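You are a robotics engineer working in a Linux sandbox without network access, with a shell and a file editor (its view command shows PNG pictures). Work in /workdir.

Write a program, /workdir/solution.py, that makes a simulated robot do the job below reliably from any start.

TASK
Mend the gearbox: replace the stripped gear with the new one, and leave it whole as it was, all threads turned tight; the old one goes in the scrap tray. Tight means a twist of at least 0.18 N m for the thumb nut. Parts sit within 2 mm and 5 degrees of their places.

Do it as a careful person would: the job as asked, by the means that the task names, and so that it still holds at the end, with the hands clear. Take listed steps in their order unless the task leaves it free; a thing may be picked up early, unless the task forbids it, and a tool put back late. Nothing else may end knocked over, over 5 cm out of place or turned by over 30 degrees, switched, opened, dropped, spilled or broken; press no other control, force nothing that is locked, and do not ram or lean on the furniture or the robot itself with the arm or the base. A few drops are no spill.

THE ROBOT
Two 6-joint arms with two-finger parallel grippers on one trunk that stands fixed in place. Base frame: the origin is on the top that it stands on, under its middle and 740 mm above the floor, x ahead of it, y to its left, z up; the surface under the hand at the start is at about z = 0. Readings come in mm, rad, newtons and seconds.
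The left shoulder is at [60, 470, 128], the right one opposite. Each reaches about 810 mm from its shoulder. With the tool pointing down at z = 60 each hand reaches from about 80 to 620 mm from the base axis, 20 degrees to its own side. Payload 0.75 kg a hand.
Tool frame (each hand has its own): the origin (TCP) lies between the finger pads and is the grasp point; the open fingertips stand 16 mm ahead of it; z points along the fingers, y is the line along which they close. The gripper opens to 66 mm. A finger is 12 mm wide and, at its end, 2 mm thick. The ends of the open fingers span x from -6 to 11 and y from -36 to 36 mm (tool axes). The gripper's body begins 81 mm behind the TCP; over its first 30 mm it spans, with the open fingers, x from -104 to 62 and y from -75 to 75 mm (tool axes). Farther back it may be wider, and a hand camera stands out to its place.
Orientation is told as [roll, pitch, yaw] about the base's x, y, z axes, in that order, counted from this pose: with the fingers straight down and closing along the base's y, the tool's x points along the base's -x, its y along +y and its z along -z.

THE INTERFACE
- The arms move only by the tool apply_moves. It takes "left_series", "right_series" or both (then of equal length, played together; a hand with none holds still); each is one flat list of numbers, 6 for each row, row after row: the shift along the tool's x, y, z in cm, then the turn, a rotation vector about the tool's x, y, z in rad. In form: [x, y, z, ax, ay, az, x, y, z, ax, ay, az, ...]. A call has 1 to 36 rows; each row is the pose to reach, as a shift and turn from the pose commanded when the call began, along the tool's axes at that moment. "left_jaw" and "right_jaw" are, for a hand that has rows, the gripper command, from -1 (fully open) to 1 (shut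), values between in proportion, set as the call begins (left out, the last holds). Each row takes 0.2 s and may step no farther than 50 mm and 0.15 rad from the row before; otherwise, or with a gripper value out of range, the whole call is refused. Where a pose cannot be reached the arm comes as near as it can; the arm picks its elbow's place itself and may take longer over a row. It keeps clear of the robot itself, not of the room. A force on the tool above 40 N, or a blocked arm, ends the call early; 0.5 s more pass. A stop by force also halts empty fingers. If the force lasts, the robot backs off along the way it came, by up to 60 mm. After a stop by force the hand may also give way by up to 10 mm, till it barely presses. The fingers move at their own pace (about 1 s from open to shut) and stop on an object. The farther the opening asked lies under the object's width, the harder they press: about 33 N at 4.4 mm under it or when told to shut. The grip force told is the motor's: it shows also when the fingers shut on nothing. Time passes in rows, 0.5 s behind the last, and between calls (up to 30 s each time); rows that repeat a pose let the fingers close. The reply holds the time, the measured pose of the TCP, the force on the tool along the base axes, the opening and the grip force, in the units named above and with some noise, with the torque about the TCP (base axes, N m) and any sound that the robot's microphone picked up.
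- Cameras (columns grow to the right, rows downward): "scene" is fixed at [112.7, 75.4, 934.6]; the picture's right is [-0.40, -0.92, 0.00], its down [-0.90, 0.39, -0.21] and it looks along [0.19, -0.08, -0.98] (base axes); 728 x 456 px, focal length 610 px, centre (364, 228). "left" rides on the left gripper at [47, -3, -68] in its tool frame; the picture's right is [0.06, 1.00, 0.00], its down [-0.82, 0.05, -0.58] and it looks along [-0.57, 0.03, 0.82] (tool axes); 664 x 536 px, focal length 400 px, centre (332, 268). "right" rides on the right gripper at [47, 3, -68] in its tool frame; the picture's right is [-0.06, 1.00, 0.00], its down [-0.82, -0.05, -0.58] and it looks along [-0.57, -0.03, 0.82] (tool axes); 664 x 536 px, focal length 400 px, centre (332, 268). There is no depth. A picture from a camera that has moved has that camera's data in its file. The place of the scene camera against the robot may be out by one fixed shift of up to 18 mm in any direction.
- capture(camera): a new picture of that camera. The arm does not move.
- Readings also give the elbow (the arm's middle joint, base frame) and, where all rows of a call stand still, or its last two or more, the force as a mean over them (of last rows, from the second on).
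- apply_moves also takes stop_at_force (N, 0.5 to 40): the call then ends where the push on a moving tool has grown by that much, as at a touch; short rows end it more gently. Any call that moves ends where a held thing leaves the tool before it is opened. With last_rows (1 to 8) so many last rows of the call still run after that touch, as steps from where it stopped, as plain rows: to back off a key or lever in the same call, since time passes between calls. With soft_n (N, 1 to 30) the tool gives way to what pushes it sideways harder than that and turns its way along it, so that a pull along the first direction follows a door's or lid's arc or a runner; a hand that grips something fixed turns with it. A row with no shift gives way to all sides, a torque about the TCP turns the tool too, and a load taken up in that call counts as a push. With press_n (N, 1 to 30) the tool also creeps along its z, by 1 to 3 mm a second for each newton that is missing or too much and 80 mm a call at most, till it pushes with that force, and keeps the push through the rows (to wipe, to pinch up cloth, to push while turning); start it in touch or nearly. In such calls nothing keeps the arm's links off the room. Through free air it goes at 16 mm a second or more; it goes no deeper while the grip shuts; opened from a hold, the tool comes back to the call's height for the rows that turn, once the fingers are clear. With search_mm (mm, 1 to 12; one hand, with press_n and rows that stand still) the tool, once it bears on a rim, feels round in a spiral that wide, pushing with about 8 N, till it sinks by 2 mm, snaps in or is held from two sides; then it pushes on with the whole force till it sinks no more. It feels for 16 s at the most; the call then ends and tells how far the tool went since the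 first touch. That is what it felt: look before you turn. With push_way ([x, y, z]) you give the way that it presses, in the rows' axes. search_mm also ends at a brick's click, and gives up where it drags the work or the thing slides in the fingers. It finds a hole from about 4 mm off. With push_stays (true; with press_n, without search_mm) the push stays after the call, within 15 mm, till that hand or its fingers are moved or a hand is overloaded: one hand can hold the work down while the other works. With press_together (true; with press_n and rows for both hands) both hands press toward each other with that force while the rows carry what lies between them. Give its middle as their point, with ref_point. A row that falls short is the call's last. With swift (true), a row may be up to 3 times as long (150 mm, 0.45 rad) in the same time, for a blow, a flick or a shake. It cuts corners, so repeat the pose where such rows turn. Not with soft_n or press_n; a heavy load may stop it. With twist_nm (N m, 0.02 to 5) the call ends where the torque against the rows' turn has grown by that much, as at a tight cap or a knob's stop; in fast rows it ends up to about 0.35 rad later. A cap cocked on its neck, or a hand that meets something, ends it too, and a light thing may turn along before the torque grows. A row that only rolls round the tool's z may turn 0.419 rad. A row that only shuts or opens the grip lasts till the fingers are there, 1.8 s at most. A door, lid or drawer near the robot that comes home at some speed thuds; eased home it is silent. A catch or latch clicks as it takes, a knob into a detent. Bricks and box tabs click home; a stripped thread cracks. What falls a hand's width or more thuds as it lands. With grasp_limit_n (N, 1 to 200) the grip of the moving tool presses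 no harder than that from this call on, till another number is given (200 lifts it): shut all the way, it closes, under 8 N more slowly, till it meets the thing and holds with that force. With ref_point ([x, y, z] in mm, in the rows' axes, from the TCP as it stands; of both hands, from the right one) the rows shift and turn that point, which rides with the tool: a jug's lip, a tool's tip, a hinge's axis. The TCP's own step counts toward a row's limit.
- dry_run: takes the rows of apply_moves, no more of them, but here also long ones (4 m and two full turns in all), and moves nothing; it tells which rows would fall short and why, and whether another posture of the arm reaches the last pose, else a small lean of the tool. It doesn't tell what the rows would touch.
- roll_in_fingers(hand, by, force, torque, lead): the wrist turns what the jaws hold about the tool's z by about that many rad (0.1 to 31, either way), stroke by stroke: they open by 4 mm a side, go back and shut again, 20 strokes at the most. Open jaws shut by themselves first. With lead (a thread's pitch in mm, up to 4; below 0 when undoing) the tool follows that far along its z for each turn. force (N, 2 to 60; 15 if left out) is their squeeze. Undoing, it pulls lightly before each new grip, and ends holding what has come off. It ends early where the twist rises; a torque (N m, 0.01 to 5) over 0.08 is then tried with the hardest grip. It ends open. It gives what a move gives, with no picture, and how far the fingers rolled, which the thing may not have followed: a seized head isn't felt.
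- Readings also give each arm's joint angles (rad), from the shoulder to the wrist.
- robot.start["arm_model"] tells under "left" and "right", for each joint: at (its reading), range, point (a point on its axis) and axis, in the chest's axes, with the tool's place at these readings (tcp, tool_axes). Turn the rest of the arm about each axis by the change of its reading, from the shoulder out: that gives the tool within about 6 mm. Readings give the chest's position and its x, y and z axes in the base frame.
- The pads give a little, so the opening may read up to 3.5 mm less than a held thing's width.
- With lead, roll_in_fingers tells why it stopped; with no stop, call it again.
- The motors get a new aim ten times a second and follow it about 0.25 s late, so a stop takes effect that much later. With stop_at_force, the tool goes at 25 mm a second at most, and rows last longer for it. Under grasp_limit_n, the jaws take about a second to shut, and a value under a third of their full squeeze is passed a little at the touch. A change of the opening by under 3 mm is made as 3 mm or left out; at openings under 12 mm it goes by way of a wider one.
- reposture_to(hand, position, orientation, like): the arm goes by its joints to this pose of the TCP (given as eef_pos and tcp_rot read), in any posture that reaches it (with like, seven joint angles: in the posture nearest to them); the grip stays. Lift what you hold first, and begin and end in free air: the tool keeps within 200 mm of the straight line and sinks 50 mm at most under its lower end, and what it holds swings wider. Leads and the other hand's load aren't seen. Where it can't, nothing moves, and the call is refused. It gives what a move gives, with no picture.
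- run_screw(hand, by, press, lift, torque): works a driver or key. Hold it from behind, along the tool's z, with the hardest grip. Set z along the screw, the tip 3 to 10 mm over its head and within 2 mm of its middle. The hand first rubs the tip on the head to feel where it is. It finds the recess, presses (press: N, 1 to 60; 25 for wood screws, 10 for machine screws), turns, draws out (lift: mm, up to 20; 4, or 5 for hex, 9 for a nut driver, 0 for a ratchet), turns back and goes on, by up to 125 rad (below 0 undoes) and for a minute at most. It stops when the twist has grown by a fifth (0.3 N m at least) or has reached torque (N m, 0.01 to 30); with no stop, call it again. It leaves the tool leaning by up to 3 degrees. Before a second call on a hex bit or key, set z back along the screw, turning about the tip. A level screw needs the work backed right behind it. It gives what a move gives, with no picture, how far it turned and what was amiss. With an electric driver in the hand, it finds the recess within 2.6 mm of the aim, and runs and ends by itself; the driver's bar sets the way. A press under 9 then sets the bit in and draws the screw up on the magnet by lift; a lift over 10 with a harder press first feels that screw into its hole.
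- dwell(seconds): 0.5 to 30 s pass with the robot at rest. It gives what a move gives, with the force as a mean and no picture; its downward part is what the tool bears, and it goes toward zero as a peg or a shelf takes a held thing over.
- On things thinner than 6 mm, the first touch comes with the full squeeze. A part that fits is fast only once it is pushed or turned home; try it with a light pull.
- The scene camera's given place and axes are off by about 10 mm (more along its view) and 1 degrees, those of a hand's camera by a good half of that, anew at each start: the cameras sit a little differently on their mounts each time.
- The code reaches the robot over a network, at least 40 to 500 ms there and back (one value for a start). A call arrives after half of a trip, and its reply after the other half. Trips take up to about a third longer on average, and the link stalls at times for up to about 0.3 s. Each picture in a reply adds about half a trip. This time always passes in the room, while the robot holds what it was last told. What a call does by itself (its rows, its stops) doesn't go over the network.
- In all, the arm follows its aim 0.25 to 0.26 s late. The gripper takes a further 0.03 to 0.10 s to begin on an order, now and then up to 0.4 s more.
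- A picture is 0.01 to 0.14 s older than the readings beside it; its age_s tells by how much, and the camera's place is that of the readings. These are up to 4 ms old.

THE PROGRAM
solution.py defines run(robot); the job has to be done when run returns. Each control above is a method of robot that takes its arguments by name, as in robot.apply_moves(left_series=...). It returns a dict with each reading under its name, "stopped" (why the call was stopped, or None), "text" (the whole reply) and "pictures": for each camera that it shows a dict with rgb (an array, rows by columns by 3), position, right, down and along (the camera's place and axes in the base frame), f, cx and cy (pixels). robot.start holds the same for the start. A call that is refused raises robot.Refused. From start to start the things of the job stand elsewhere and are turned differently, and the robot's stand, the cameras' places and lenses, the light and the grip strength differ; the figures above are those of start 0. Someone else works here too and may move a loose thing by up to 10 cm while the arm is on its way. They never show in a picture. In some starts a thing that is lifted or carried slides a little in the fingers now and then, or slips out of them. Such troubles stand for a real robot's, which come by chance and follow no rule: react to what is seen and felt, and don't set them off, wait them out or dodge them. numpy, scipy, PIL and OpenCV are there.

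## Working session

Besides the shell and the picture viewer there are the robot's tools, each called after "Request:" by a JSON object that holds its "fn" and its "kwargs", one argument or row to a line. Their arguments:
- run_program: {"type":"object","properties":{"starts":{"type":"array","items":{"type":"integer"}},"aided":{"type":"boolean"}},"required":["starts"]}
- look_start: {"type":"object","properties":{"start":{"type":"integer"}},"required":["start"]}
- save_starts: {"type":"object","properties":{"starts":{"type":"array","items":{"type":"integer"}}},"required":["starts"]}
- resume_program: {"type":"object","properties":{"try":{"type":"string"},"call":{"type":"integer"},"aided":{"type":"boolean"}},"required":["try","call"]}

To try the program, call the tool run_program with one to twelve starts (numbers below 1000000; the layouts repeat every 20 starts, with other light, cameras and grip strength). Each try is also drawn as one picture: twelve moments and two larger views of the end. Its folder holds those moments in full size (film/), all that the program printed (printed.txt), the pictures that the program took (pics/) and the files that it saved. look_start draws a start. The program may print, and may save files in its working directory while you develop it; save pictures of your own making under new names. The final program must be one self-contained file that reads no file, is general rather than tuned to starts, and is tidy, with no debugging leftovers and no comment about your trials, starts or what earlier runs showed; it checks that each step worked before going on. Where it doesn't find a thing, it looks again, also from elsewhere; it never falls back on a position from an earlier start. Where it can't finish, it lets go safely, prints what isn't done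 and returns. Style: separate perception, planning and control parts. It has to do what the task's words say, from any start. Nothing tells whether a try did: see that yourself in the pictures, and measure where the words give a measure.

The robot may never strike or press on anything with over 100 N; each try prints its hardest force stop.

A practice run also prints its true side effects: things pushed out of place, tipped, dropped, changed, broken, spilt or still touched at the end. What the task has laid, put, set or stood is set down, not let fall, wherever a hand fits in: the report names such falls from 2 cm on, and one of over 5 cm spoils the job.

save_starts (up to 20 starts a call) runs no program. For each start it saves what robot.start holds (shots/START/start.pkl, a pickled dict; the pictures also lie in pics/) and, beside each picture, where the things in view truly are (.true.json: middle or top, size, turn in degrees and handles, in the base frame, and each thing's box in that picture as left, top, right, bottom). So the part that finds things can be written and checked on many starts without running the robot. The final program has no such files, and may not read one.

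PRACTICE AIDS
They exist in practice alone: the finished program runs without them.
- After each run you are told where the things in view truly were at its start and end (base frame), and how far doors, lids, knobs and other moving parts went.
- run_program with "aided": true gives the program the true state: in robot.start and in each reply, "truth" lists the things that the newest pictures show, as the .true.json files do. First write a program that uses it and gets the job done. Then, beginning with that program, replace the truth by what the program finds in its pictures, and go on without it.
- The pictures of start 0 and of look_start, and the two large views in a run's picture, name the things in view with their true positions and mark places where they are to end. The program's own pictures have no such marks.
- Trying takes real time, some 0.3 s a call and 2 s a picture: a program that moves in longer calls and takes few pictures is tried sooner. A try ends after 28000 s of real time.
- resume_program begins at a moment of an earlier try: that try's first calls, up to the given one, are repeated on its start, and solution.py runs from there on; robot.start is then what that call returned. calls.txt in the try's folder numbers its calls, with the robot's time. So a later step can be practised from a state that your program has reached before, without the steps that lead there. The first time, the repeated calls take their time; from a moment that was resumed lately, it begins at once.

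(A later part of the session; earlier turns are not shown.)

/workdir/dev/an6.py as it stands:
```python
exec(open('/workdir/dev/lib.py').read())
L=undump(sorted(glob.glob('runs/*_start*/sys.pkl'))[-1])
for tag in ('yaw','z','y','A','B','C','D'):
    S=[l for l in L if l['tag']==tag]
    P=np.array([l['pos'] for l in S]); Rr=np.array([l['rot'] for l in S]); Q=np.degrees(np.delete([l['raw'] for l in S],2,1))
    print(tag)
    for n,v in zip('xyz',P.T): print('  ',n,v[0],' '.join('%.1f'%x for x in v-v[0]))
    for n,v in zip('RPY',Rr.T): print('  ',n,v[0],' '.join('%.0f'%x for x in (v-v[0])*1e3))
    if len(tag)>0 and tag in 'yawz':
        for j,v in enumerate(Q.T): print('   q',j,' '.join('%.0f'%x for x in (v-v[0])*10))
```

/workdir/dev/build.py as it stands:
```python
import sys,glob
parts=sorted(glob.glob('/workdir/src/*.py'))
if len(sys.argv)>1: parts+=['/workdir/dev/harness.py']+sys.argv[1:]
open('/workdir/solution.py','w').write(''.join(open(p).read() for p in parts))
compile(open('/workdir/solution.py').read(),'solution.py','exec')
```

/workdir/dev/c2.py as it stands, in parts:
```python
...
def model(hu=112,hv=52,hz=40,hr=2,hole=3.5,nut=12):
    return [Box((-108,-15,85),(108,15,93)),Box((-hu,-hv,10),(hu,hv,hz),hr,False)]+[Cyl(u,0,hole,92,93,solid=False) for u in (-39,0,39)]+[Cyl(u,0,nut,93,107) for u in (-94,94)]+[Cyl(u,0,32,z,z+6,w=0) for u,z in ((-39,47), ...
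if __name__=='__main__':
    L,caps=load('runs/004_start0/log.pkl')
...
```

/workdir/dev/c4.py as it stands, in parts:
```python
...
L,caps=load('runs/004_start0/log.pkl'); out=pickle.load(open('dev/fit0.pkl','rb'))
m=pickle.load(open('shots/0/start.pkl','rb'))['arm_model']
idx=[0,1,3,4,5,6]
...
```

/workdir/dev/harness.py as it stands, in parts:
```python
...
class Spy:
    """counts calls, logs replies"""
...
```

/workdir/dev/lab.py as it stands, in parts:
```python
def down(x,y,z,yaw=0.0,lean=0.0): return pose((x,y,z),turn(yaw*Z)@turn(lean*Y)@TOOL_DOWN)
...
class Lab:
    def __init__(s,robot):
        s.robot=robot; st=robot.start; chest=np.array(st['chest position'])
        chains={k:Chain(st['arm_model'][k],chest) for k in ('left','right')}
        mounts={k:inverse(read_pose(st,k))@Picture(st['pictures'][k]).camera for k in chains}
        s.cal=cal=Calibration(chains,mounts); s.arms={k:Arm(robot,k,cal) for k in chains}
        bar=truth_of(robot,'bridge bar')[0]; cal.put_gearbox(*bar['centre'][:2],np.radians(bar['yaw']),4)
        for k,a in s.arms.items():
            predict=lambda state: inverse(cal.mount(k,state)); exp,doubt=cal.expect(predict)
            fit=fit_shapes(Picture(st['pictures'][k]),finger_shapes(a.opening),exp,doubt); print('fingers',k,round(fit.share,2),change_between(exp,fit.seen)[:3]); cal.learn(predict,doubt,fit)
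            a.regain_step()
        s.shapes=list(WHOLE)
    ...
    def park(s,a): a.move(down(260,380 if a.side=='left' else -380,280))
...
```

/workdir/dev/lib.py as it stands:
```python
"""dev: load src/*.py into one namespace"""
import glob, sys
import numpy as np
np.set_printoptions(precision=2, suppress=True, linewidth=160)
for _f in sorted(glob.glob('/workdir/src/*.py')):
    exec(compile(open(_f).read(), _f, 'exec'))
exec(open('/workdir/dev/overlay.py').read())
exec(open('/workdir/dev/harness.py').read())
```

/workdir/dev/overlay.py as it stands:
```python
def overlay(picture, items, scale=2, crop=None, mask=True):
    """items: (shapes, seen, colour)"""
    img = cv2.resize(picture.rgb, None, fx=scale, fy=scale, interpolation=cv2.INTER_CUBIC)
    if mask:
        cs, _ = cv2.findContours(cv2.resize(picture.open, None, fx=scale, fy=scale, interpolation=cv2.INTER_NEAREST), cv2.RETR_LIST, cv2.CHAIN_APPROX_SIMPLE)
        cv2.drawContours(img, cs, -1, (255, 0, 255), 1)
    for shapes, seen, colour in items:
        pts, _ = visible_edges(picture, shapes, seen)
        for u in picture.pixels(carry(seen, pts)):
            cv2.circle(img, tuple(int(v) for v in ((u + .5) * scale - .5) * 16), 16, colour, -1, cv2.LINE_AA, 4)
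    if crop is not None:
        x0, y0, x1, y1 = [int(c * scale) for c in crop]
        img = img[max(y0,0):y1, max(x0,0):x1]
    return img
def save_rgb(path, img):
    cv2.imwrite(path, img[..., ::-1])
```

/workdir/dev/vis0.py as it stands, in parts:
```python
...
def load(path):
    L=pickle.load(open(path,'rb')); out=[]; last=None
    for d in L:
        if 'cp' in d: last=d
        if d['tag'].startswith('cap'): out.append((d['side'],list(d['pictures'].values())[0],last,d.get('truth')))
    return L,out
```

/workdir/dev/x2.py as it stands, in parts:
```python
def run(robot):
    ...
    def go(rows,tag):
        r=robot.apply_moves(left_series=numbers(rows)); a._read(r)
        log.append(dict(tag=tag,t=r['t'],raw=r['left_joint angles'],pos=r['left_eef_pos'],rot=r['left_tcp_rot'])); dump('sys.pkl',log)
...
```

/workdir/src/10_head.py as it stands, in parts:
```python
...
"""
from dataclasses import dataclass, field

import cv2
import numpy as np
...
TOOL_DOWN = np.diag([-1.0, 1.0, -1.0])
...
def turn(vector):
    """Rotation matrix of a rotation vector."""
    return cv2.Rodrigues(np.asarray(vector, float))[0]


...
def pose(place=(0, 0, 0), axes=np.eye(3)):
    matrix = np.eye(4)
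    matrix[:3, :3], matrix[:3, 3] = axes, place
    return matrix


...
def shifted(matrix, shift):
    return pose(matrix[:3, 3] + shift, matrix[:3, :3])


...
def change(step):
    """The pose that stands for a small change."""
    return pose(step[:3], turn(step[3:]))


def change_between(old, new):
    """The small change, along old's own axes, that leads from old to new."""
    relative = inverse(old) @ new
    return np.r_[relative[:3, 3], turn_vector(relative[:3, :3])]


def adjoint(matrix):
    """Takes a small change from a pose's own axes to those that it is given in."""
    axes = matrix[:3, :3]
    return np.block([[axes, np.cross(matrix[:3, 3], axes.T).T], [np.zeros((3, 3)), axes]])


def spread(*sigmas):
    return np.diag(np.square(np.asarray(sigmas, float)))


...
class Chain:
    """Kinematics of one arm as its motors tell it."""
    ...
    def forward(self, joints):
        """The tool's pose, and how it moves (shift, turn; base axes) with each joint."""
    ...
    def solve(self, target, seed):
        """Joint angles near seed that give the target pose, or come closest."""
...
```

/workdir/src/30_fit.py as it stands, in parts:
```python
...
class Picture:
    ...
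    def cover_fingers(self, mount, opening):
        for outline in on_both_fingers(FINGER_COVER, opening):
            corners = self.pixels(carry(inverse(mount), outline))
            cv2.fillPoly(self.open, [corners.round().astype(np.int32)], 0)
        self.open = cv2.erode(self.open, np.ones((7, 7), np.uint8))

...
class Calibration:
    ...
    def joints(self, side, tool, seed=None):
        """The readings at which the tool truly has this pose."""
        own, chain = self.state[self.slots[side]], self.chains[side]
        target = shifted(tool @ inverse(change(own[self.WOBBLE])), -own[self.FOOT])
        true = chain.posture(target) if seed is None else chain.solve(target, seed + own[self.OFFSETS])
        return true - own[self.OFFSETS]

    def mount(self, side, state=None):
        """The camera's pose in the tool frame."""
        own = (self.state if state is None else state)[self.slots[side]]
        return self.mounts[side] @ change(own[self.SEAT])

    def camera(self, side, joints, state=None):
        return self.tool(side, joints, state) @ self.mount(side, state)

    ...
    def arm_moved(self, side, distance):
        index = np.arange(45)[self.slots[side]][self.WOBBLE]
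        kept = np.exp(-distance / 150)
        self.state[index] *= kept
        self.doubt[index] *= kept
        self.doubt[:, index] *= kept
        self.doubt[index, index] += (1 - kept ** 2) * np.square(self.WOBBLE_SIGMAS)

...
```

Request:
{"fn": "run_program", "kwargs": {
  "starts": [0],
  "aided": true
}}

```text
start 0: the program ran to its end; ended at 98 s after 121 calls; force stops 0; side effects: none; picture: runs/010_start0/film.png
truly, at the start (base frame, mm): gearbox housing middle [326.0, 35.0, 58.0], turned -100.0 degrees; new gear middle [167.0, 261.0, 16.0], turned -119.0 degrees; blue gear middle [312.0, 48.0, 65.0], turned -100.0 degrees; red gear middle [305.0, 10.0, 73.0], turned -100.0 degrees; bridge bar middle [312.0, 48.0, 89.0], turned -100.0 degrees; thumb nut middle [328.0, 141.0, 100.0], turned -100.0 degrees; thumb nut middle [296.0, -45.0, 100.0], turned -100.0 degrees; stripped gear middle [318.0, 86.0, 57.0], turned -100.0 degrees; scrap top [324.0, -168.0, 14.0], turned -90.0 degrees; scrap tray middle [324.0, -168.0, 23.0], turned -90.0 degrees; repair board middle [325.0, 100.0, 9.0], turned -90.0 degrees; gearbox leaflet middle [581.0, 70.0, 133.0], turned -89.0 degrees; duster middle [374.0, -421.0, 16.0], its own corners [[296.0, -471.0, 1.0], [269.0, -395.0, 10.0], [463.0, -411.0, 1.0], [377.0, -510.0, 4.0]], 30% lying open
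truly, at the end (base frame, mm): gearbox housing middle [326.0, 35.0, 58.0], turned -100.0 degrees; new gear middle [167.0, 261.0, 16.0], turned -119.0 degrees; blue gear middle [312.0, 48.0, 65.0], turned -100.0 degrees; red gear middle [305.0, 10.0, 73.0], turned -100.0 degrees; bridge bar middle [312.0, 48.0, 89.0], turned -100.0 degrees; thumb nut middle [328.0, 141.0, 100.0], turned -100.0 degrees; thumb nut middle [296.0, -45.0, 100.0], turned -100.0 degrees; stripped gear middle [318.0, 86.0, 57.0], turned -100.0 degrees; scrap top [324.0, -168.0, 14.0], turned -90.0 degrees; repair board middle [325.0, 100.0, 9.0], turned -90.0 degrees; gearbox leaflet middle [581.0, 70.0, 133.0], turned -89.0 degrees; duster middle [374.0, -421.0, 16.0], its own corners [[296.0, -471.0, 1.0], [269.0, -395.0, 10.0], [463.0, -411.0, 1.0], [377.0, -510.0, 4.0]], 30% lying open; scrap tray middle [324.0, -168.0, 23.0], turned -90.0 degrees
fingers left 0.98 [-0.97  1.19 -0.36]
fingers right 0.97 [ 6.96  1.82 -5.58]
```

```bash
cd /workdir; python3 dev/an6.py
```

```text
yaw
   x 327.7 0.0 -0.3 -0.4 -0.5 -0.5 -0.4 -0.8 -0.8 -0.9 -0.9 -1.0 -1.0 -1.0 -1.1 -1.1 -1.1 -1.2 -1.0 -1.1 -1.2 -1.4 -1.4 -1.3 -1.3 -1.3 -1.4 -1.4 -1.4 -1.4 -1.4
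   y 138.1 0.0 -0.1 -0.1 0.0 0.0 -0.3 -0.2 -0.1 -0.1 -0.1 -0.1 -0.1 -0.1 -0.1 -0.1 -0.1 0.0 -0.1 -0.1 0.0 0.2 0.2 0.1 0.1 0.1 0.2 0.2 0.2 0.2 0.2
   z 148.0 0.0 0.0 -0.2 -0.3 -0.5 -2.2 -2.8 -2.8 -2.9 -2.9 -3.0 -3.1 -3.1 -3.2 -3.2 -3.3 -3.3 -3.4 -3.5 -3.5 -3.4 -3.4 -3.4 -3.4 -3.4 -3.4 -3.4 -3.4 -3.4 -3.4
   R 0.002 0 -2 -2 -2 -2 -2 -2 -2 -2 -2 -2 -2 -2 -2 -2 -2 -2 -2 -2 -2 -2 -2 -2 -2 -2 -2 -2 -2 -2 -2
   P 0.005 0 0 0 2 2 -2 0 0 0 0 0 0 2 2 2 2 2 2 2 4 4 4 4 4 4 5 5 5 5 5
   Y -0.829 0 -9 -9 -11 -11 -19 -19 -19 -19 -19 -30 -30 -30 -30 -30 -39 -39 -39 -39 -39 -49 -49 -49 -49 -49 -60 -60 -60 -60 -60
   q 0 0 0 0 0 0 0 0 0 0 0 0 0 0 0 0 0 0 0 0 0 0 0 0 0 0 0 0 0 0 0
   q 1 0 0 0 0 0 0 0 0 0 0 0 0 0 0 1 1 1 1 1 1 1 1 1 1 1 1 1 1 1 1
   q 2 0 0 1 1 1 4 5 5 5 5 5 5 5 6 6 6 6 6 6 6 6 6 6 6 5 5 5 5 5 5
   q 3 0 1 1 1 1 1 1 1 1 1 1 1 1 1 1 1 1 1 1 1 1 1 1 1 1 1 1 1 1 1
   q 4 0 0 0 0 0 -5 -5 -5 -5 -5 -5 -5 -5 -5 -5 -5 -5 -5 -5 -4 -4 -4 -3 -3 -3 -3 -3 -3 -3 -3
   q 5 0 -6 -6 -6 -6 -11 -12 -12 -12 -12 -17 -17 -17 -17 -17 -22 -22 -22 -22 -23 -28 -28 -28 -28 -28 -34 -34 -34 -34 -34
z
   x 327.1 0.0 0.1 0.2 0.2 0.2 0.3 0.0 0.1 0.0 0.1 0.1 0.2 0.2 -0.1 -0.2 -0.2 -0.2 0.2 0.1 0.1 0.0 -0.1 -0.2 0.0 -0.1 -0.4 -0.4 -0.5 -0.4 -0.4
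   y 137.2 0.0 -0.1 0.0 0.0 0.2 0.1 0.3 0.2 0.2 -0.1 0.0 -0.2 0.1 0.4 0.5 0.5 0.4 0.3 0.4 0.4 0.5 0.5 0.5 0.2 0.1 0.5 0.6 0.6 0.6 0.7
   z 136.6 0.0 -0.4 -0.7 -0.8 -1.2 -1.6 -1.9 -2.2 -2.4 -2.8 -3.0 -3.3 -3.5 -4.5 -4.7 -4.8 -5.0 -5.6 -5.7 -5.9 -6.1 -6.1 -6.2 -6.6 -6.9 -8.1 -8.2 -8.4 -9.1 -9.3
   R 0.0 0 0 0 0 0 0 0 0 0 0 0 0 0 0 0 0 0 0 0 0 0 0 0 0 0 0 0 0 0 0
   P 0.002 0 0 0 1 0 0 0 0 0 0 0 0 0 1 1 1 1 -1 -1 -1 -1 1 1 -1 -1 1 1 1 -1 1
   Y -0.89 0 0 0 0 0 0 0 0 0 0 0 0 0 0 -2 -2 -2 -2 -2 -2 -2 -2 -2 -2 -2 -2 -2 -2 -2 -2
   q 0 0 0 0 0 0 0 0 0 0 0 0 0 0 0 0 0 0 0 0 0 0 0 0 0 0 0 1 1 1 1
   q 1 0 0 0 0 0 1 1 1 1 1 1 1 2 2 2 2 2 2 2 2 2 2 2 2 3 3 3 3 3 3
   q 2 0 0 1 1 2 2 2 3 3 3 4 4 4 6 7 7 7 8 8 8 8 8 9 9 10 12 12 12 13 13
   q 3 0 0 0 0 0 0 0 0 0 0 0 0 0 0 0 0 0 0 0 0 0 0 0 0 0 0 0 0 0 0
   q 4 0 -1 -1 -1 -2 -3 -3 -4 -4 -5 -5 -6 -6 -8 -8 -8 -8 -10 -11 -11 -11 -11 -11 -13 -13 -14 -14 -14 -16 -16
   q 5 0 0 0 0 0 0 0 0 0 0 0 0 -1 -1 -1 -1 -1 -1 -1 -1 -1 -1 -1 -1 -1 -1 -1 -1 -1 -1
y
   x 331.5 0.0 0.0 1.2 1.2 1.3 1.4 1.4 1.4 1.4 2.1 2.3 2.9 3.5 3.6 3.6 3.9 3.9 4.0 4.2 4.2 4.2 5.2 5.2 5.3 5.3 5.9 6.0 6.0 6.7 6.8
   y 142.0 0.0 0.1 1.2 1.3 1.4 1.5 1.6 1.6 1.7 2.3 2.4 3.0 3.4 3.5 3.5 3.8 3.8 3.9 4.1 4.2 4.2 4.9 5.0 5.0 5.1 5.7 5.7 5.8 6.4 6.4
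   z 127.1 0.0 -0.1 -0.4 -0.5 -0.5 -0.6 -0.7 -0.8 -0.9 -1.0 -1.1 -1.2 -1.2 -1.3 -1.4 -1.4 -1.5 -1.6 -1.5 -1.6 -1.7 -1.9 -1.9 -2.0 -2.0 -2.0 -2.0 -2.1 -2.2 -2.3
   R 0.0 0 0 0 0 0 0 0 0 0 0 0 0 0 0 0 0 0 0 0 0 0 0 0 0 0 0 0 0 0 0
   P 0.003 0 0 2 2 2 2 2 2 4 4 4 4 4 4 4 4 4 4 4 6 6 6 6 6 6 6 6 6 6 6
   Y -0.899 0 0 2 2 0 0 0 2 2 2 0 2 0 2 2 0 2 2 0 2 2 0 0 2 0 0 0 0 0 0
   q 0 0 0 -2 -3 -3 -3 -3 -3 -3 -4 -4 -5 -6 -7 -7 -7 -7 -7 -8 -8 -8 -10 -10 -10 -10 -11 -11 -11 -12 -13
   q 1 0 0 0 1 1 1 1 1 1 1 1 1 1 1 1 1 1 2 2 2 2 2 2 2 2 2 2 2 2 2
   q 2 0 0 0 0 0 0 0 1 1 1 1 1 1 1 1 1 1 1 1 1 1 1 1 1 1 1 1 1 1 1
   q 3 0 0 0 0 0 0 0 0 0 0 0 0 0 0 0 0 0 0 0 0 0 0 0 0 0 0 0 0 0 0
   q 4 0 0 0 0 0 0 0 0 0 0 -1 -1 -1 -1 -1 -1 -1 -1 -1 -1 -1 -1 -1 -1 -1 -1 -1 -1 -1 -1
   q 5 0 0 -2 -2 -3 -3 -3 -3 -3 -4 -4 -5 -6 -6 -7 -7 -7 -7 -8 -8 -8 -9 -10 -10 -10 -11 -11 -11 -13 -13
A
   x 338.4 0.0 0.8 1.0 1.1 1.1 1.2
   y 148.4 0.0 0.8 0.8 0.9 1.1 0.8
   z 124.8 0.0 -0.3 -0.4 -0.5 -0.7 -0.8
   R 0.0 0 0 0 -2 -2 -2
   P 0.009 0 0 0 0 1 1
   Y -1.0 0 3 5 7 5 5
B
   x 339.1 0.0 0.2 0.3 0.3 0.4 0.5
   y 149.0 0.0 0.2 0.2 0.4 0.2 0.2
   z 124.6 0.0 -0.1 -0.2 -0.4 -0.6 -0.6
   R -0.002 0 0 0 0 0 0
   P 0.009 0 0 -1 0 1 1
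   Y -1.096 0 2 1 5 4 0
C
   x 339.2 0.0 0.1 0.2 0.2 0.3 0.5
   y 149.1 0.0 0.1 0.2 0.3 0.1 0.1
   z 124.6 0.0 -0.1 -0.2 -0.4 -0.6 -0.6
   R -0.002 0 0 0 0 0 0
   P 0.009 0 0 0 1 2 1
   Y -1.016 0 2 2 3 4 6
D
   x 339.2 0.0 0.2 0.3 0.3 0.4 0.5
   y 149.1 0.0 0.1 0.2 0.4 0.1 0.2
   z 124.5 0.0 0.0 -0.2 -0.4 -0.5 -0.6
   R 0.0 0 0 0 0 0 0
   P 0.009 0 0 0 1 2 1
   Y -0.915 0 4 2 5 5 6
```

```bash
cd /workdir
cat > src/50_control.py <<'E'


# =====================================================================
# Control
# =====================================================================

class Setback(Exception):
    """A step did not work."""


def numbers(values):
    return [round(float(v), 5) for v in np.ravel(values)]


class Slack:
    """Where soft joints come to rest: off their command by sag, and short of it by friction.

    What the sag model leaves over, and the friction, are learnt from each free move.
    """
    SAG = np.array([0, 42, 32, 35, 0, 0]) * 1e-6        # rad for each mm of lever
    FRICTION = np.array([5, 13, 8, 2, 3, 7]) * 1e-3

    def __init__(self):
        self.offset, self.friction = np.zeros(6), self.FRICTION.copy()
        self.doubt = np.array([spread(0.4 * f, 0.3 * f) for f in self.FRICTION])

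    def middle(self, rates):
        return self.offset - self.SAG * rates[2]

    def rest(self, joints, command, rates):
        middle = command + self.middle(rates)
        return np.clip(joints, middle - self.friction, middle + self.friction)

    def learn(self, lag, way, travel):
        """Take in each joint's lag behind its middle after it was driven this way (0: not driven)."""
        for j, friction in enumerate(self.FRICTION):
            self.doubt[j] += spread(0.2 * friction, 0.12 * friction) * min(0.02 + travel / 150, 1.0)
            sense = np.array([1.0, -way[j]])
            surprise = lag[j] + way[j] * self.friction[j]
            if way[j] and abs(surprise) < friction + 0.006:
                gain = self.doubt[j] @ sense / (sense @ self.doubt[j] @ sense + 0.001 ** 2)
                self.offset[j] += gain[0] * surprise
                self.friction[j] = np.clip(self.friction[j] + gain[1] * surprise, 0.3 * friction, 2.5 * friction)
                self.doubt[j] -= np.outer(gain, sense @ self.doubt[j])


class Arm:
    """One arm, steered by where its tool truly is.

    The motors' aim comes in steps of 1 mm and 0.01 rad. Each row is the aim on that
    grid which, allowing for the joints' slack, brings the tool nearest to its path.
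    """
    GRID = np.array([1, 1, 1, 0.01, 0.01, 0.01])
    AROUND = np.array(list(product((-1, 0, 1), repeat=6))) * GRID
    WEIGHTS = np.array([1, 1, 0.7, 45, 45, 70])
    LEVERS = np.array([420, 420, 380, 200, 200, 70])
    FULL_OPENING = 66.0

    def __init__(self, robot, side, calibration):
        self.robot, self.side, self.calibration = robot, side, calibration
        self.chain, self.slack = calibration.chains[side], Slack()
        self.joints = self.chain.at.copy()
        self._read(robot.start)
        self._lose_step()

    @property
    def tool(self):
        return self.calibration.tool(self.side, self.joints)

    @property
    def opening(self):
        return self.reply[self.side + "_gripper_width"]

    def _read(self, reply):
        before, self.reply = self.joints, reply
        seed = np.array(reply[self.side + "_joint angles"])[self.chain.used]
        self.joints = self.chain.solve(read_pose(reply, self.side), seed)
        self.calibration.arm_moved(self.side, np.abs(self.joints - before) @ self.LEVERS)

    def _lose_step(self):
        """The aim is no longer known exactly; go on from a guess."""
        self.aim, _, _ = self._aim_for(self.joints, self.joints)
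        self.in_step = False

    def regain_step(self):
        """In free air, give the aim anew in absolute terms."""
        aim, command, _ = self._aim_for(self.joints, self.joints)
        values = pose_numbers(aim)
        like = np.zeros(7)
        like[self.chain.used] = command
        self._read(self.robot.reposture_to(hand=self.side, position=numbers(values[:3]),
                                           orientation=numbers(values[3:]), like=numbers(like)))
        self.aim, self.in_step = aim, True

    def _aim_for(self, goal, joints):
        """The aim that best takes the joints to the goal, its joint angles, and where they will rest."""
        rates = self.chain.forward(goal)[1]
        way = np.sign(goal - joints) * (np.abs(goal - joints) * self.LEVERS > 0.4)
        ideal = np.where(way, goal, joints) + way * self.slack.friction - self.slack.middle(rates)
        tool, ideal_rates = self.chain.forward(ideal)
        values = pose_numbers(tool)
        choices = np.round(values / self.GRID) * self.GRID + self.AROUND
        steps = choices - values
        steps[:, 3:] = steps[:, 3:] @ np.array([-tool[:3, 0], turn(values[5] * Z) @ Y, Z])
        commands = ideal + np.linalg.solve(ideal_rates, steps.T).T
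        rests = self.slack.rest(joints, commands, rates)
        cost = (((rests - goal) @ rates.T * self.WEIGHTS) ** 2).sum(1)
        cost += 0.01 * (((commands - ideal) * self.LEVERS) ** 2).sum(1)
        best = np.argmin(cost)
        return numbered_pose(choices[best]), commands[best], rests[best]

    def _send(self, rows, opening=None, **options):
        """Play rows (mm and rad) from the present aim; tell whether they all ran."""
        order = {self.side + "_series": numbers(np.array(rows) / (10, 10, 10, 1, 1, 1)), **options}
        if opening is not None:
            order[self.side + "_jaw"] = float(np.clip(1 - 2 * opening / self.FULL_OPENING, -1, 1))
        self._read(self.robot.apply_moves(**order))
        self.aim = self.aim @ change(rows[-1])
        if self.reply["stopped"]:
            self._lose_step()
        return not self.reply["stopped"]

    def _play(self, aims, **options):
        path = []
        for before, aim in zip([self.aim] + aims, aims):
            step = change_between(before, aim)
            count = int(max(np.linalg.norm(step[:3]) / 48, np.linalg.norm(step[3:]) / 0.145)) + 1
            path += [before @ change(step * k / count) for k in range(1, count + 1)]
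        return all(self._send([change_between(self.aim, aim) for aim in path[first:first + 36]], **options)
                   for first in range(0, len(path), 36))

    def _line(self, goal, pace):
        """Readings along a straight line to the goal's readings, easing in and out."""
        start, end = self.chain.forward(self.joints)[0], self.chain.forward(goal)[0]
        length = np.linalg.norm(end[:3, 3] - start[:3, 3])
        swing = max(np.abs(goal - self.joints).max(), np.linalg.norm(change_between(start, end)[3:]))
        count = int(np.ceil(1.4 * max(length / pace, swing / 0.125) + 1e-6))
        path = []
        for time in np.arange(1, count + 1) / count:
            share = 0.2 * time + 0.8 * time * time * (3 - 2 * time)
            seed = self.joints + share * (goal - self.joints)
            place = start[:3, 3] + share * (end[:3, 3] - start[:3, 3])
            path.append(self.chain.solve(pose(place, self.chain.forward(seed)[0][:3, :3]), seed))
        return path

    def move(self, target, pace=35.0, free=True, rest=1, **options):
        """Take the tool along a straight line to a true pose, at most pace mm in a row."""
        start = expected = self.joints
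        aims = []
        for goal in self._line(self.calibration.joints(self.side, target), pace):
            before = expected
            aim, command, expected = self._aim_for(goal, before)
            aims.append(aim)
        if self._play(aims + aims[-1:] * rest, **options) and free and self.in_step:
            lag = self.joints - command - self.slack.middle(self.chain.forward(self.joints)[1])
            pushed = (expected != before) | (np.abs(lag) > self.slack.friction)
            way = np.where(expected != before, np.sign(expected - before), -np.sign(lag)) * pushed
            self.slack.learn(lag, way, np.abs(self.joints - start) @ self.LEVERS)

    def miss(self, target):
        """By how much the tool is off a true pose, turns counted as mm."""
        step = adjoint(pose(axes=target[:3, :3])) @ change_between(target, self.tool)
        return np.linalg.norm(step * self.WEIGHTS)

    def settle(self, target, within=0.7, tries=6):
        """In free air, close in on a true pose."""
        for _ in range(tries):
            if self.miss(target) < within:
                break
            self.move(target, pace=10.0)

    def relax(self, **options):
        """Stop pushing: aim for where the tool is."""
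        self._play([self._aim_for(self.joints, self.joints)[0]], **options)

    def wait(self, rows=5, **options):
        self._send([np.zeros(6)] * rows, **options)

    def roll(self, angle, pace=0.4, **options):
        """Turn the hand about its own axis."""
        count = int(np.ceil(abs(angle) / pace))
        return self._send([np.r_[np.zeros(5), angle * k / count] for k in range(1, count + 1)], **options)

    def look(self):
        picture = Picture(self.robot.capture(camera=self.side)["pictures"][self.side])
        picture.camera = self.calibration.camera(self.side, self.joints)
        picture.cover_fingers(self.calibration.mount(self.side), self.opening)
        return picture
E
python3 - <<'E'
p='/workdir/src/10_head.py'; s=open(p).read()
s=s.replace("from dataclasses import dataclass, field\n","from dataclasses import dataclass, field\nfrom itertools import product\n")
s=s.replace('''def spread(''','''def pose_numbers(tool):
    """A tool's pose as the robot tells it: place, then roll, pitch and yaw."""
    return np.r_[tool[:3, 3], Rotation.from_matrix(tool[:3, :3] @ TOOL_DOWN.T).as_euler("xyz")]


def numbered_pose(values):
    return pose(values[:3], Rotation.from_euler("xyz", values[3:]).as_matrix() @ TOOL_DOWN)


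def read_pose(reply, side):
    return numbered_pose(np.r_[reply[side + "_eef_pos"], reply[side + "_tcp_rot"]])


def spread(''')
open(p,'w').write(s)
E
cat > dev/x3.py <<'E'
def run(robot):
    robot=Spy(robot); lab=Lab(robot); L,R=lab.arms['left'],lab.arms['right']
    lab.park(R); a=L; rng=np.random.default_rng(0)
    for k in range(8):
        t=down(rng.uniform(220,370),rng.uniform(60,250),rng.uniform(165,190),rng.uniform(-1.5,.5))
        for dz in (0,-20):
            t=shifted(t,(0,0,dz)); out=[]
            for i in range(4):
                a.move(t,pace=35 if (i==0 and dz==0) else 10); e=a.tool[:3,3]-t[:3,3]; out.append('%.1f/%.1f/%.1f'%(np.hypot(*e[:2]),e[2],np.degrees(np.linalg.norm(change_between(t,a.tool)[3:]))))
            print(dz,*out,'off',(a.slack.offset*1e3).round(),'F',(a.slack.friction*1e3).round())
E
python3 dev/build.py dev/lab.py dev/x3.py
```

```text
(no output)
```

Request:
{"fn": "run_program", "kwargs": {
  "starts": [0],
  "aided": true
}}

```text
start 0: the program ran to its end; ended at 89 s after 67 calls; force stops 0; side effects: none; picture: runs/011_start0/film.png
truly, at the start (base frame, mm): gearbox housing middle [326.0, 35.0, 58.0], turned -100.0 degrees; new gear middle [167.0, 261.0, 16.0], turned -119.0 degrees; blue gear middle [312.0, 48.0, 65.0], turned -100.0 degrees; red gear middle [305.0, 10.0, 73.0], turned -100.0 degrees; bridge bar middle [312.0, 48.0, 89.0], turned -100.0 degrees; thumb nut middle [328.0, 141.0, 100.0], turned -100.0 degrees; thumb nut middle [296.0, -45.0, 100.0], turned -100.0 degrees; stripped gear middle [318.0, 86.0, 57.0], turned -100.0 degrees; scrap top [324.0, -168.0, 14.0], turned -90.0 degrees; scrap tray middle [324.0, -168.0, 23.0], turned -90.0 degrees; repair board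 middle [325.0, 100.0, 9.0], turned -90.0 degrees; gearbox leaflet middle [581.0, 70.0, 133.0], turned -89.0 degrees; duster middle [374.0, -421.0, 16.0], its own corners [[296.0, -471.0, 1.0], [269.0, -395.0, 10.0], [463.0, -411.0, 1.0], [377.0, -510.0, 4.0]], 30% lying open
truly, at the end (base frame, mm): gearbox housing middle [326.0, 35.0, 58.0], turned -100.0 degrees; new gear middle [167.0, 261.0, 16.0], turned -119.0 degrees; blue gear middle [312.0, 48.0, 65.0], turned -100.0 degrees; red gear middle [305.0, 10.0, 73.0], turned -100.0 degrees; bridge bar middle [312.0, 48.0, 89.0], turned -100.0 degrees; thumb nut middle [328.0, 141.0, 100.0], turned -100.0 degrees; thumb nut middle [296.0, -45.0, 100.0], turned -100.0 degrees; stripped gear middle [318.0, 86.0, 57.0], turned -100.0 degrees; scrap top [324.0, -168.0, 14.0], turned -90.0 degrees; repair board middle [325.0, 100.0, 9.0], turned -90.0 degrees; gearbox leaflet middle [581.0, 70.0, 133.0], turned -89.0 degrees; duster middle [374.0, -421.0, 16.0], its own corners [[296.0, -471.0, 1.0], [269.0, -395.0, 10.0], [463.0, -411.0, 1.0], [377.0, -510.0, 4.0]], 30% lying open; scrap tray middle [324.0, -168.0, 23.0], turned -90.0 degrees; orange club t-shirt middle [350.0, 613.0, 39.0], its own corners (two of the hem, then the upper outer ends) [[355.0, 694.0, 6.0], [373.0, 618.0, 5.0], [252.0, 597.0, 5.0], [423.0, 674.0, 7.0]], the middle of its top edge [298.0, 521.0, 6.0], 17% lying open
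fingers left 0.98 [-0.97  1.19 -0.36]
fingers right 0.97 [ 6.96  1.82 -5.58]
0 0.9/-0.3/0.3 0.4/-0.3/0.2 0.6/0.4/0.2 0.2/0.3/0.2 off [1. 0. 0. 0. 1. 2.] F [ 4. 11.  8.  3.  3.  6.]
-20 1.3/0.4/0.4 0.7/-0.1/0.3 0.7/-0.1/0.3 0.8/-0.1/0.3 off [ 1. -1.  2. -0. -1.  2.] F [ 4. 12.  8.  3.  4.  7.]
0 1.6/1.7/0.3 0.3/-0.3/0.3 0.9/1.6/0.2 0.6/0.1/0.2 off [ 1. -1. -0. -0. -1.  3.] F [ 6. 12.  9.  3.  4.  6.]
-20 2.8/-1.3/0.5 1.2/-0.2/0.1 0.9/0.0/0.2 0.5/0.0/0.2 off [ 2. -1.  0. -1. -1.  2.] F [ 6. 11.  8.  2.  3.  6.]
0 0.7/-0.8/0.5 1.0/1.4/0.3 0.4/-2.2/0.5 1.1/-1.5/0.4 off [ 1.  1.  0. -1.  0.  1.] F [6. 9. 8. 2. 2. 5.]
-20 0.7/-0.1/0.3 0.7/1.4/0.3 0.4/1.9/0.7 1.7/-0.6/0.5 off [ 1. -1. -0. -0.  1.  1.] F [6. 8. 6. 2. 1. 5.]
0 1.6/2.0/0.4 0.6/1.2/0.4 1.2/-1.5/0.4 0.4/-1.4/0.5 off [-0. -3.  3. -1.  1.  0.] F [ 6. 11.  7.  2.  1.  6.]
-20 0.1/0.5/0.6 0.6/-2.3/0.6 0.5/-0.5/0.2 0.2/-0.1/0.3 off [-1. -0. -1. -1.  3. -1.] F [ 7. 13. 10.  2.  3.  6.]
0 0.8/0.3/0.2 1.9/0.1/0.4 0.8/-1.2/0.6 0.2/-0.6/0.3 off [ 0.  0. -1. -1.  1.  1.] F [ 7. 10.  6.  2.  3.  6.]
-20 1.3/1.2/0.3 1.0/-1.6/0.2 0.6/0.0/0.2 1.4/-0.8/0.6 off [ 1. -3.  1. -1. -1.  1.] F [ 6. 11.  5.  2.  2.  6.]
0 1.2/1.2/0.5 0.5/-1.2/0.3 0.5/-0.9/0.6 0.5/-0.7/0.6 off [ 2.  1.  1. -1.  1.  3.] F [ 6. 12.  4.  2.  2.  8.]
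-20 1.4/1.0/0.2 0.5/0.9/0.7 0.9/1.6/0.6 0.9/0.6/0.3 off [ 1. -3. -1. -0.  1.  1.] F [ 6. 10.  5.  2.  2.  6.]
0 1.1/-1.0/0.2 1.4/1.1/0.3 0.7/-0.2/0.2 0.5/-0.5/0.2 off [-0. -3.  0. -2. -1.  1.] F [ 6. 10.  5.  2.  2.  6.]
-20 0.2/0.6/0.2 0.4/-1.6/0.3 0.9/-0.4/0.4 1.1/1.2/0.5 off [-0. -2. -1. -1. -1.  1.] F [ 6. 12.  7.  2.  2.  6.]
0 2.0/-1.1/0.6 1.2/0.3/0.3 1.7/-0.6/0.4 1.4/1.3/0.5 off [ 1. -3.  3. -0. -0.  2.] F [ 7. 11.  7.  2.  2.  7.]
-20 0.6/0.2/0.2 1.3/-0.2/0.4 1.1/-0.0/0.5 0.3/0.7/0.2 off [ 1. -4.  3. -0.  0.  1.] F [7. 9. 7. 2. 1. 7.]
```

```bash
cd /workdir; cat > dev/an7.py <<'E'
exec(open('/workdir/dev/lib.py').read())
import re, ast
st=pickle.load(open('shots/0/start.pkl','rb'))
ch=Chain(st['arm_model']['left'],np.array(st['chest position']))
def parse(path):
    lines=open(path).read().split('\n'); out=[]; aim=None
    for i,l in enumerate(lines):
        m=re.match(r'#(\d+) (\w+) (.*)',l)
        if not m or 'left' not in l or m[2]=='capture': continue
        kw=ast.literal_eval(m[3]); r=lines[i+1]
        g=lambda k: np.array(ast.literal_eval(re.search(k+r': (\[.*?\])',r)[1]))
        if m[2]=='reposture_to': aim=numbered_pose(np.r_[kw['position'],kw['orientation']])
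        else: aim=aim@change(np.array(ast.literal_eval(kw['left_series'].split('last ')[1]))*(10,10,10,1,1,1))
        raw=np.delete(g('joint angles'),2); meas=numbered_pose(np.r_[g('eef_pos'),g('tcp_rot')])
        out.append(dict(n=int(m[1]),aim=aim,raw=raw,meas=meas,q=ch.solve(meas,raw),kw=kw))
    return out
if __name__=='__main__':
  np.set_printoptions(precision=1)
  D=parse(sys.argv[1])
  for p,d in zip(D,D[1:42]):
    c=ch.solve(d['aim'],d['raw']); lag=d['q']-c+Slack.SAG*ch.forward(c)[1][2]; dq=d['q']-p['q']
    print(d['n'],d['kw']['left_series'][:2],'lag',(lag*1e3).round().astype(int),'dq',np.clip(dq*1e3,-99,99).round().astype(int),'q-raw',((d['q']-d['raw'])*1e3).round().astype(int),(pose_numbers(d['aim'])/Arm.GRID).round(2)[3:])
E
python3 dev/an7.py runs/011_start0/replies.txt
```

```text
4 18 lag [ -3 -10 -11  -2   6   8] dq [ 67  99  76   1 -99 -99] q-raw [-1  1 -1  0  1  0] [  -0.   -1. -148.]
5 2  lag [ 4 11 -6  4  0 -7] dq [ 0 -6  9 -2 -9 -1] q-raw [-1  0 -1  1  1  0] [   2.   -3. -146.]
6 2  lag [  5 -13  10  -1  -4   5] dq [ 0  0 -2 -1  4  0] q-raw [-1  0  2  2 -1 -1] [   1.   -2. -147.]
7 2  lag [ -1 -10   7  -2   0  -5] dq [ 0  4 -6 -1  4  6] q-raw [-1  0  1  0  0  1] [   1.   -2. -146.]
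8 4  lag [  1 -13  -6  -3   3   5] dq [  0   6  58  -6 -69  -1] q-raw [ 1 -1  2 -1 -1  0] [   1.   -1. -147.]
9 2  lag [  1 -14  11  -4  -6   5] dq [ 0  1  0  5 -3 -1] q-raw [ 1 -1  3  0 -1 -1] [   1.   -2. -147.]
10 2  lag [  4 -13   9  -4  -6   9] dq [0 0 0 0 0 0] q-raw [ 1 -1  3  0 -1 -1] [   1.   -2. -147.]
11 2  lag [  4 -13   9  -4  -6   8] dq [ 0  0 -1  0  0  0] q-raw [ 1 -1  2  0 -1 -1] [   1.   -2. -147.]
12 17 lag [  7  11 -11   1   6  -6] dq [-99 -99  99   7  33  99] q-raw [1 0 0 0 1 1] [-2. -2. -3.]
13 2  lag [ 8  1 -9  2  2 -1] dq [ -1  -1   8  -7 -12   6] q-raw [-1 -1  1  0  0  1] [-1. -2. -3.]
14 2  lag [ 7  0 -2 -5  8  8] dq [-2  0 -7  1 13 -4] q-raw [ 1  0 -1 -1  0  0] [-2. -2. -4.]
15 2  lag [-5 -6 -9 -1  1 -3] dq [  0   0   5   2 -11   1] q-raw [ 1 -1  1 -1  0  2] [-1. -1. -4.]
16 4  lag [  1 -12  -7  -3   2  -1] dq [ -1  12  57  -9 -66  -3] q-raw [-1  1 -2  1  1  0] [ 0. -1. -4.]
17 2  lag [-3 -3  8 -2 -1 -4] dq [ 5  1 -4 10  5  4] q-raw [ 1  0 -1  0  2  0] [-2. -2. -4.]
18 2  lag [10 -4  2 -3  1  8] dq [-1 -1  0  0 -4 -2] q-raw [ 0  1 -1  0  0  1] [-2. -2. -4.]
19 2  lag [ 8  2  2 -3 -4  7] dq [-2  0  0  0  0 -2] q-raw [ 0  1 -1  0  0  1] [-2. -2. -4.]
20 18 lag [-4  3 -1 -1  0  6] dq [ 63 -99  56   3  68 -99] q-raw [0 1 0 0 0 1] [   1.   -2. -150.]
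21 2  lag [-7  6 -5  3 -2  0] dq [ 1 -7  0 -3 -3  0] q-raw [ 0  1  0 -1  1  1] [   2.   -2. -150.]
22 2  lag [-4 -8 -4 -1 -3  0] dq [ 4 11  0 -3  3  1] q-raw [ 1  0  1 -1  2  1] [   0.    0. -150.]
23 2  lag [ 3 12 -5 -3  3  0] dq [ 0 -1 -1 -4 -1  3] q-raw [ 1  1  0 -2  1  1] [   2.   -2. -149.]
24 4  lag [-2 -9 -6 -2  1  5] dq [ -1   2  61   2 -73  -2] q-raw [ 0 -1 -1  0  1  0] [   1.   -1. -150.]
25 2  lag [ 7 -7  3 -3  4 -5] dq [ -1   6 -12   6  14  -1] q-raw [0 0 0 1 0 1] [   1.   -2. -148.]
26 2  lag [-5  7 -7 -1  2  5] dq [  1 -11  11   1 -13   3] q-raw [ 1  0  0 -1 -1  3] [   2.   -3. -150.]
27 2  lag [ -5 -11   8   3   1   2] dq [-1  8 -1 -2 11 -2] q-raw [1 1 0 0 0 1] [   1.   -1. -150.]
28 11 lag [ -8 -15  10   0   0  -6] dq [ 99  99 -99  -6  99  99] q-raw [ 0  0  0 -1  0  2] [   1.   -3. -115.]
29 2  lag [ -5 -18  11  -4  -1  -6] dq [ 0  2  0  5 -3 -2] q-raw [ 0  0  0  1  0 -1] [   0.   -3. -115.]
30 2  lag [ -7 -14   9  -1  -3  -5] dq [  3  12 -10  -9   7   5] q-raw [-1 -1  1  1  0  2] [   1.   -2. -115.]
31 2  lag [ 6  8 -3 -2  2 -1] dq [-2  0 -1 11  7 -1] q-raw [ 1 -1  0  0  0 -1] [   0.   -3. -114.]
32 4  lag [  0  12 -13  -3  11   3] dq [  0   0  60  -1 -57   0] q-raw [ 0 -1  1  0  1 -2] [   0.   -3. -115.]
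33 2  lag [-9 13 -9  6  7  4] dq [  0  -2  13  -1 -11  -1] q-raw [ 0 -1  0  0  0 -2] [   1.   -3. -116.]
34 2  lag [-6 12 -4  0  2  1] dq [ 3 -6  3 -4 -9 -2] q-raw [ 1  1 -1  0  1  1] [   1.   -4. -116.]
35 2  lag [ 6 12 -1 -1 -1 -8] dq [-1 -2  2 -1  0 -3] q-raw [ 0 -1  0  0 -1 -2] [   1.   -4. -114.]
36 7  lag [ 5  8 -4 -2 -2 -7] dq [-99 -99  99   6 -99  99] q-raw [1 0 1 0 1 1] [ -1.  -3. -64.]
37 2  lag [ -6 -10   3  -1   4  -4] dq [  5   8 -10  -8   1   1] q-raw [-1  0 -2 -1  1 -1] [ -0.  -3. -66.]
38 2  lag [ 8 11 -8 -4 -1 -3] dq [ 1  0  5 -3 -1  8] q-raw [ 0  0 -2  0  1  1] [ -0.  -3. -64.]
39 2  lag [ 8 10 -2 -2 -5  7] dq [-5 -3  2 12  1 -7] q-raw [ 1  0 -2 -2 -1  1] [ -1.  -3. -65.]
40 4  lag [ -4 -16  -2   3  -5  -1] dq [  3   9  49  -2 -61  -2] q-raw [ 0  1 -1 -1  1 -1] [  0.  -1. -66.]
41 2  lag [  8 -11  -3   0  -2   2] dq [-1  0  9 -3 -3 -1] q-raw [-1  1 -1  0  1 -2] [  0.  -1. -65.]
42 2  lag [ 4 -4  6  1  1  8] dq [ 0 -1 -4 -2  3  1] q-raw [-1  1  0 -1  2 -1] [  0.  -3. -66.]
43 2  lag [  6 -14   3  -3  -2  -2] dq [ -4   1   1   8 -11   1] q-raw [ 0  0  1 -1 -1  1] [ -1.  -2. -64.]
44 10 lag [-3 -4  5  1  0 -6] dq [ 99 -22 -74  -7  99  99] q-raw [ 1  0 -1  0  1  0] [ -2.  -2. -21.]
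```

```bash
cd /workdir; cat > dev/x2.py <<'E'
def run(robot):
    robot=Spy(robot); lab=Lab(robot); L,R=lab.arms['left'],lab.arms['right']
    lab.park(R); a=L
    a.move(down(250,250,200,0))
    def go(rows):
        r=robot.apply_moves(left_series=numbers(rows)); a._read(r); return np.r_[r['left_eef_pos'],r['left_tcp_rot']]
    for name,axis,pre,steps in (('yaw',5,.03,(.007,.013,.0235)),('z',2,1.2,(.07,.13,.235)),('x',0,-1.2,(-.07,-.13,-.235)),('pitch',4,.03,(.003,.007,.013))):
        e=np.eye(6)[axis]; go(e*pre)
        for s in steps:
            P=np.array([go(np.r_[e*s,e*s]) for k in range(11)]); d=np.diff(P,axis=0)
            print(name,s,(d[:,axis]*(1e3 if axis>2 else 10)).round().astype(int),'other pos',np.linalg.norm(np.delete(d,axis,1)[:,:(3 if axis>2 else 2)],axis=1).round(1))
E
python3 dev/build.py dev/lab.py dev/x2.py
```

```text
(no output)
```

Request:
{"fn": "run_program", "kwargs": {
  "starts": [0],
  "aided": true
}}

```text
start 0: the program ran to its end; ended at 137 s after 140 calls; force stops 0; side effects: none; picture: runs/012_start0/film.png
truly, at the start (base frame, mm): gearbox housing middle [326.0, 35.0, 58.0], turned -100.0 degrees; new gear middle [167.0, 261.0, 16.0], turned -119.0 degrees; blue gear middle [312.0, 48.0, 65.0], turned -100.0 degrees; red gear middle [305.0, 10.0, 73.0], turned -100.0 degrees; bridge bar middle [312.0, 48.0, 89.0], turned -100.0 degrees; thumb nut middle [328.0, 141.0, 100.0], turned -100.0 degrees; thumb nut middle [296.0, -45.0, 100.0], turned -100.0 degrees; stripped gear middle [318.0, 86.0, 57.0], turned -100.0 degrees; scrap top [324.0, -168.0, 14.0], turned -90.0 degrees; scrap tray middle [324.0, -168.0, 23.0], turned -90.0 degrees; repair board middle [325.0, 100.0, 9.0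], turned -90.0 degrees; gearbox leaflet middle [581.0, 70.0, 133.0], turned -89.0 degrees; duster middle [374.0, -421.0, 16.0], its own corners [[296.0, -471.0, 1.0], [269.0, -395.0, 10.0], [463.0, -411.0, 1.0], [377.0, -510.0, 4.0]], 30% lying open
truly, at the end (base frame, mm): gearbox housing middle [326.0, 35.0, 58.0], turned -100.0 degrees; new gear middle [167.0, 261.0, 16.0], turned -119.0 degrees; blue gear middle [312.0, 48.0, 65.0], turned -100.0 degrees; red gear middle [305.0, 10.0, 73.0], turned -100.0 degrees; bridge bar middle [312.0, 48.0, 89.0], turned -100.0 degrees; thumb nut middle [328.0, 141.0, 100.0], turned -100.0 degrees; thumb nut middle [296.0, -45.0, 100.0], turned -100.0 degrees; stripped gear middle [318.0, 86.0, 57.0], turned -100.0 degrees; scrap top [324.0, -168.0, 14.0], turned -90.0 degrees; repair board middle [325.0, 100.0, 9.0], turned -90.0 degrees; duster middle [374.0, -421.0, 16.0], its own corners [[296.0, -471.0, 1.0], [269.0, -395.0, 10.0], [463.0, -411.0, 1.0], [377.0, -510.0, 4.0]], 30% lying open; gearbox leaflet middle [581.0, 70.0, 133.0], turned -89.0 degrees; scrap tray middle [324.0, -168.0, 23.0], turned -90.0 degrees; orange club t-shirt middle [350.0, 613.0, 39.0], its own corners (two of the hem, then the upper outer ends) [[355.0, 694.0, 6.0], [373.0, 618.0, 5.0], [252.0, 597.0, 5.0], [423.0, 674.0, 7.0]], the middle of its top edge [298.0, 521.0, 6.0], 17% lying open; laundry tub middle [340.0, 622.0, 45.0], turned 180.0 degrees
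fingers left 0.98 [-0.97  1.19 -0.36]
fingers right 0.97 [ 6.96  1.82 -5.58]
yaw 0.007 [ -7  -8  -8  -6   0 -14  -7  -4  -3  -9] other pos [0.1 0.1 0.  0.1 0.2 0.1 0.1 0.1 0.1 0. ]
yaw 0.013 [-15 -10 -12 -14 -14 -14 -12 -15  -7 -16] other pos [0.1 0.1 0.1 0.  0.2 0.  0.  0.4 0.5 0.1]
yaw 0.0235 [-24 -24 -21 -25 -26 -17 -25 -25 -24 -22] other pos [0.  0.1 0.1 0.  0.1 0.1 0.1 0.3 0.  0.2]
z 0.07 [ -3 -20  -1  -4  -1 -10  -2  -8  -1  -7] other pos [0.  0.3 0.1 0.2 0.3 0.1 0.1 0.2 0.1 0.2]
z 0.13 [-13 -10 -14 -20  -6 -14  -3 -11 -16 -14] other pos [0.4 0.2 0.3 0.5 0.3 0.2 0.  0.2 0.4 0.3]
z 0.235 [-24 -28 -18 -29 -23 -15 -24 -25 -25 -24] other pos [0.1 0.1 0.1 0.5 0.4 0.1 0.3 0.6 0.3 0.6]
x -0.07 [ 8  1  7 10  6 11  2  4  8  3] other pos [0.1 0.1 0.4 0.6 0.2 0.7 0.9 0.4 1.1 0.4]
x -0.13 [10 16 13 15  7 16  4 12 13  8] other pos [1.  0.4 1.2 0.5 0.6 0.9 0.6 0.4 1.4 0.2]
x -0.235 [20 18 25 21 15 28 20 19 17 18] other pos [1.7 0.8 1.5 0.8 1.8 1.4 0.7 1.9 0.7 1. ]
pitch 0.003 [ 0 -2 10  0 -2  9  0  0  9 -2] other pos [0.2 0.1 0.9 0.1 0.2 0.3 0.1 0.1 0.5 0.3]
pitch 0.007 [9 9 9 0 7 9 7 8 9 0] other pos [0.4 1.3 1.1 0.1 0.9 0.6 0.3 0.9 0.9 0.1]
pitch 0.013 [ 7 19  7 19  7 18  7 17  7 19] other pos [0.7 0.6 0.5 0.9 0.2 0.2 0.4 0.3 0.8 0.9]
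```

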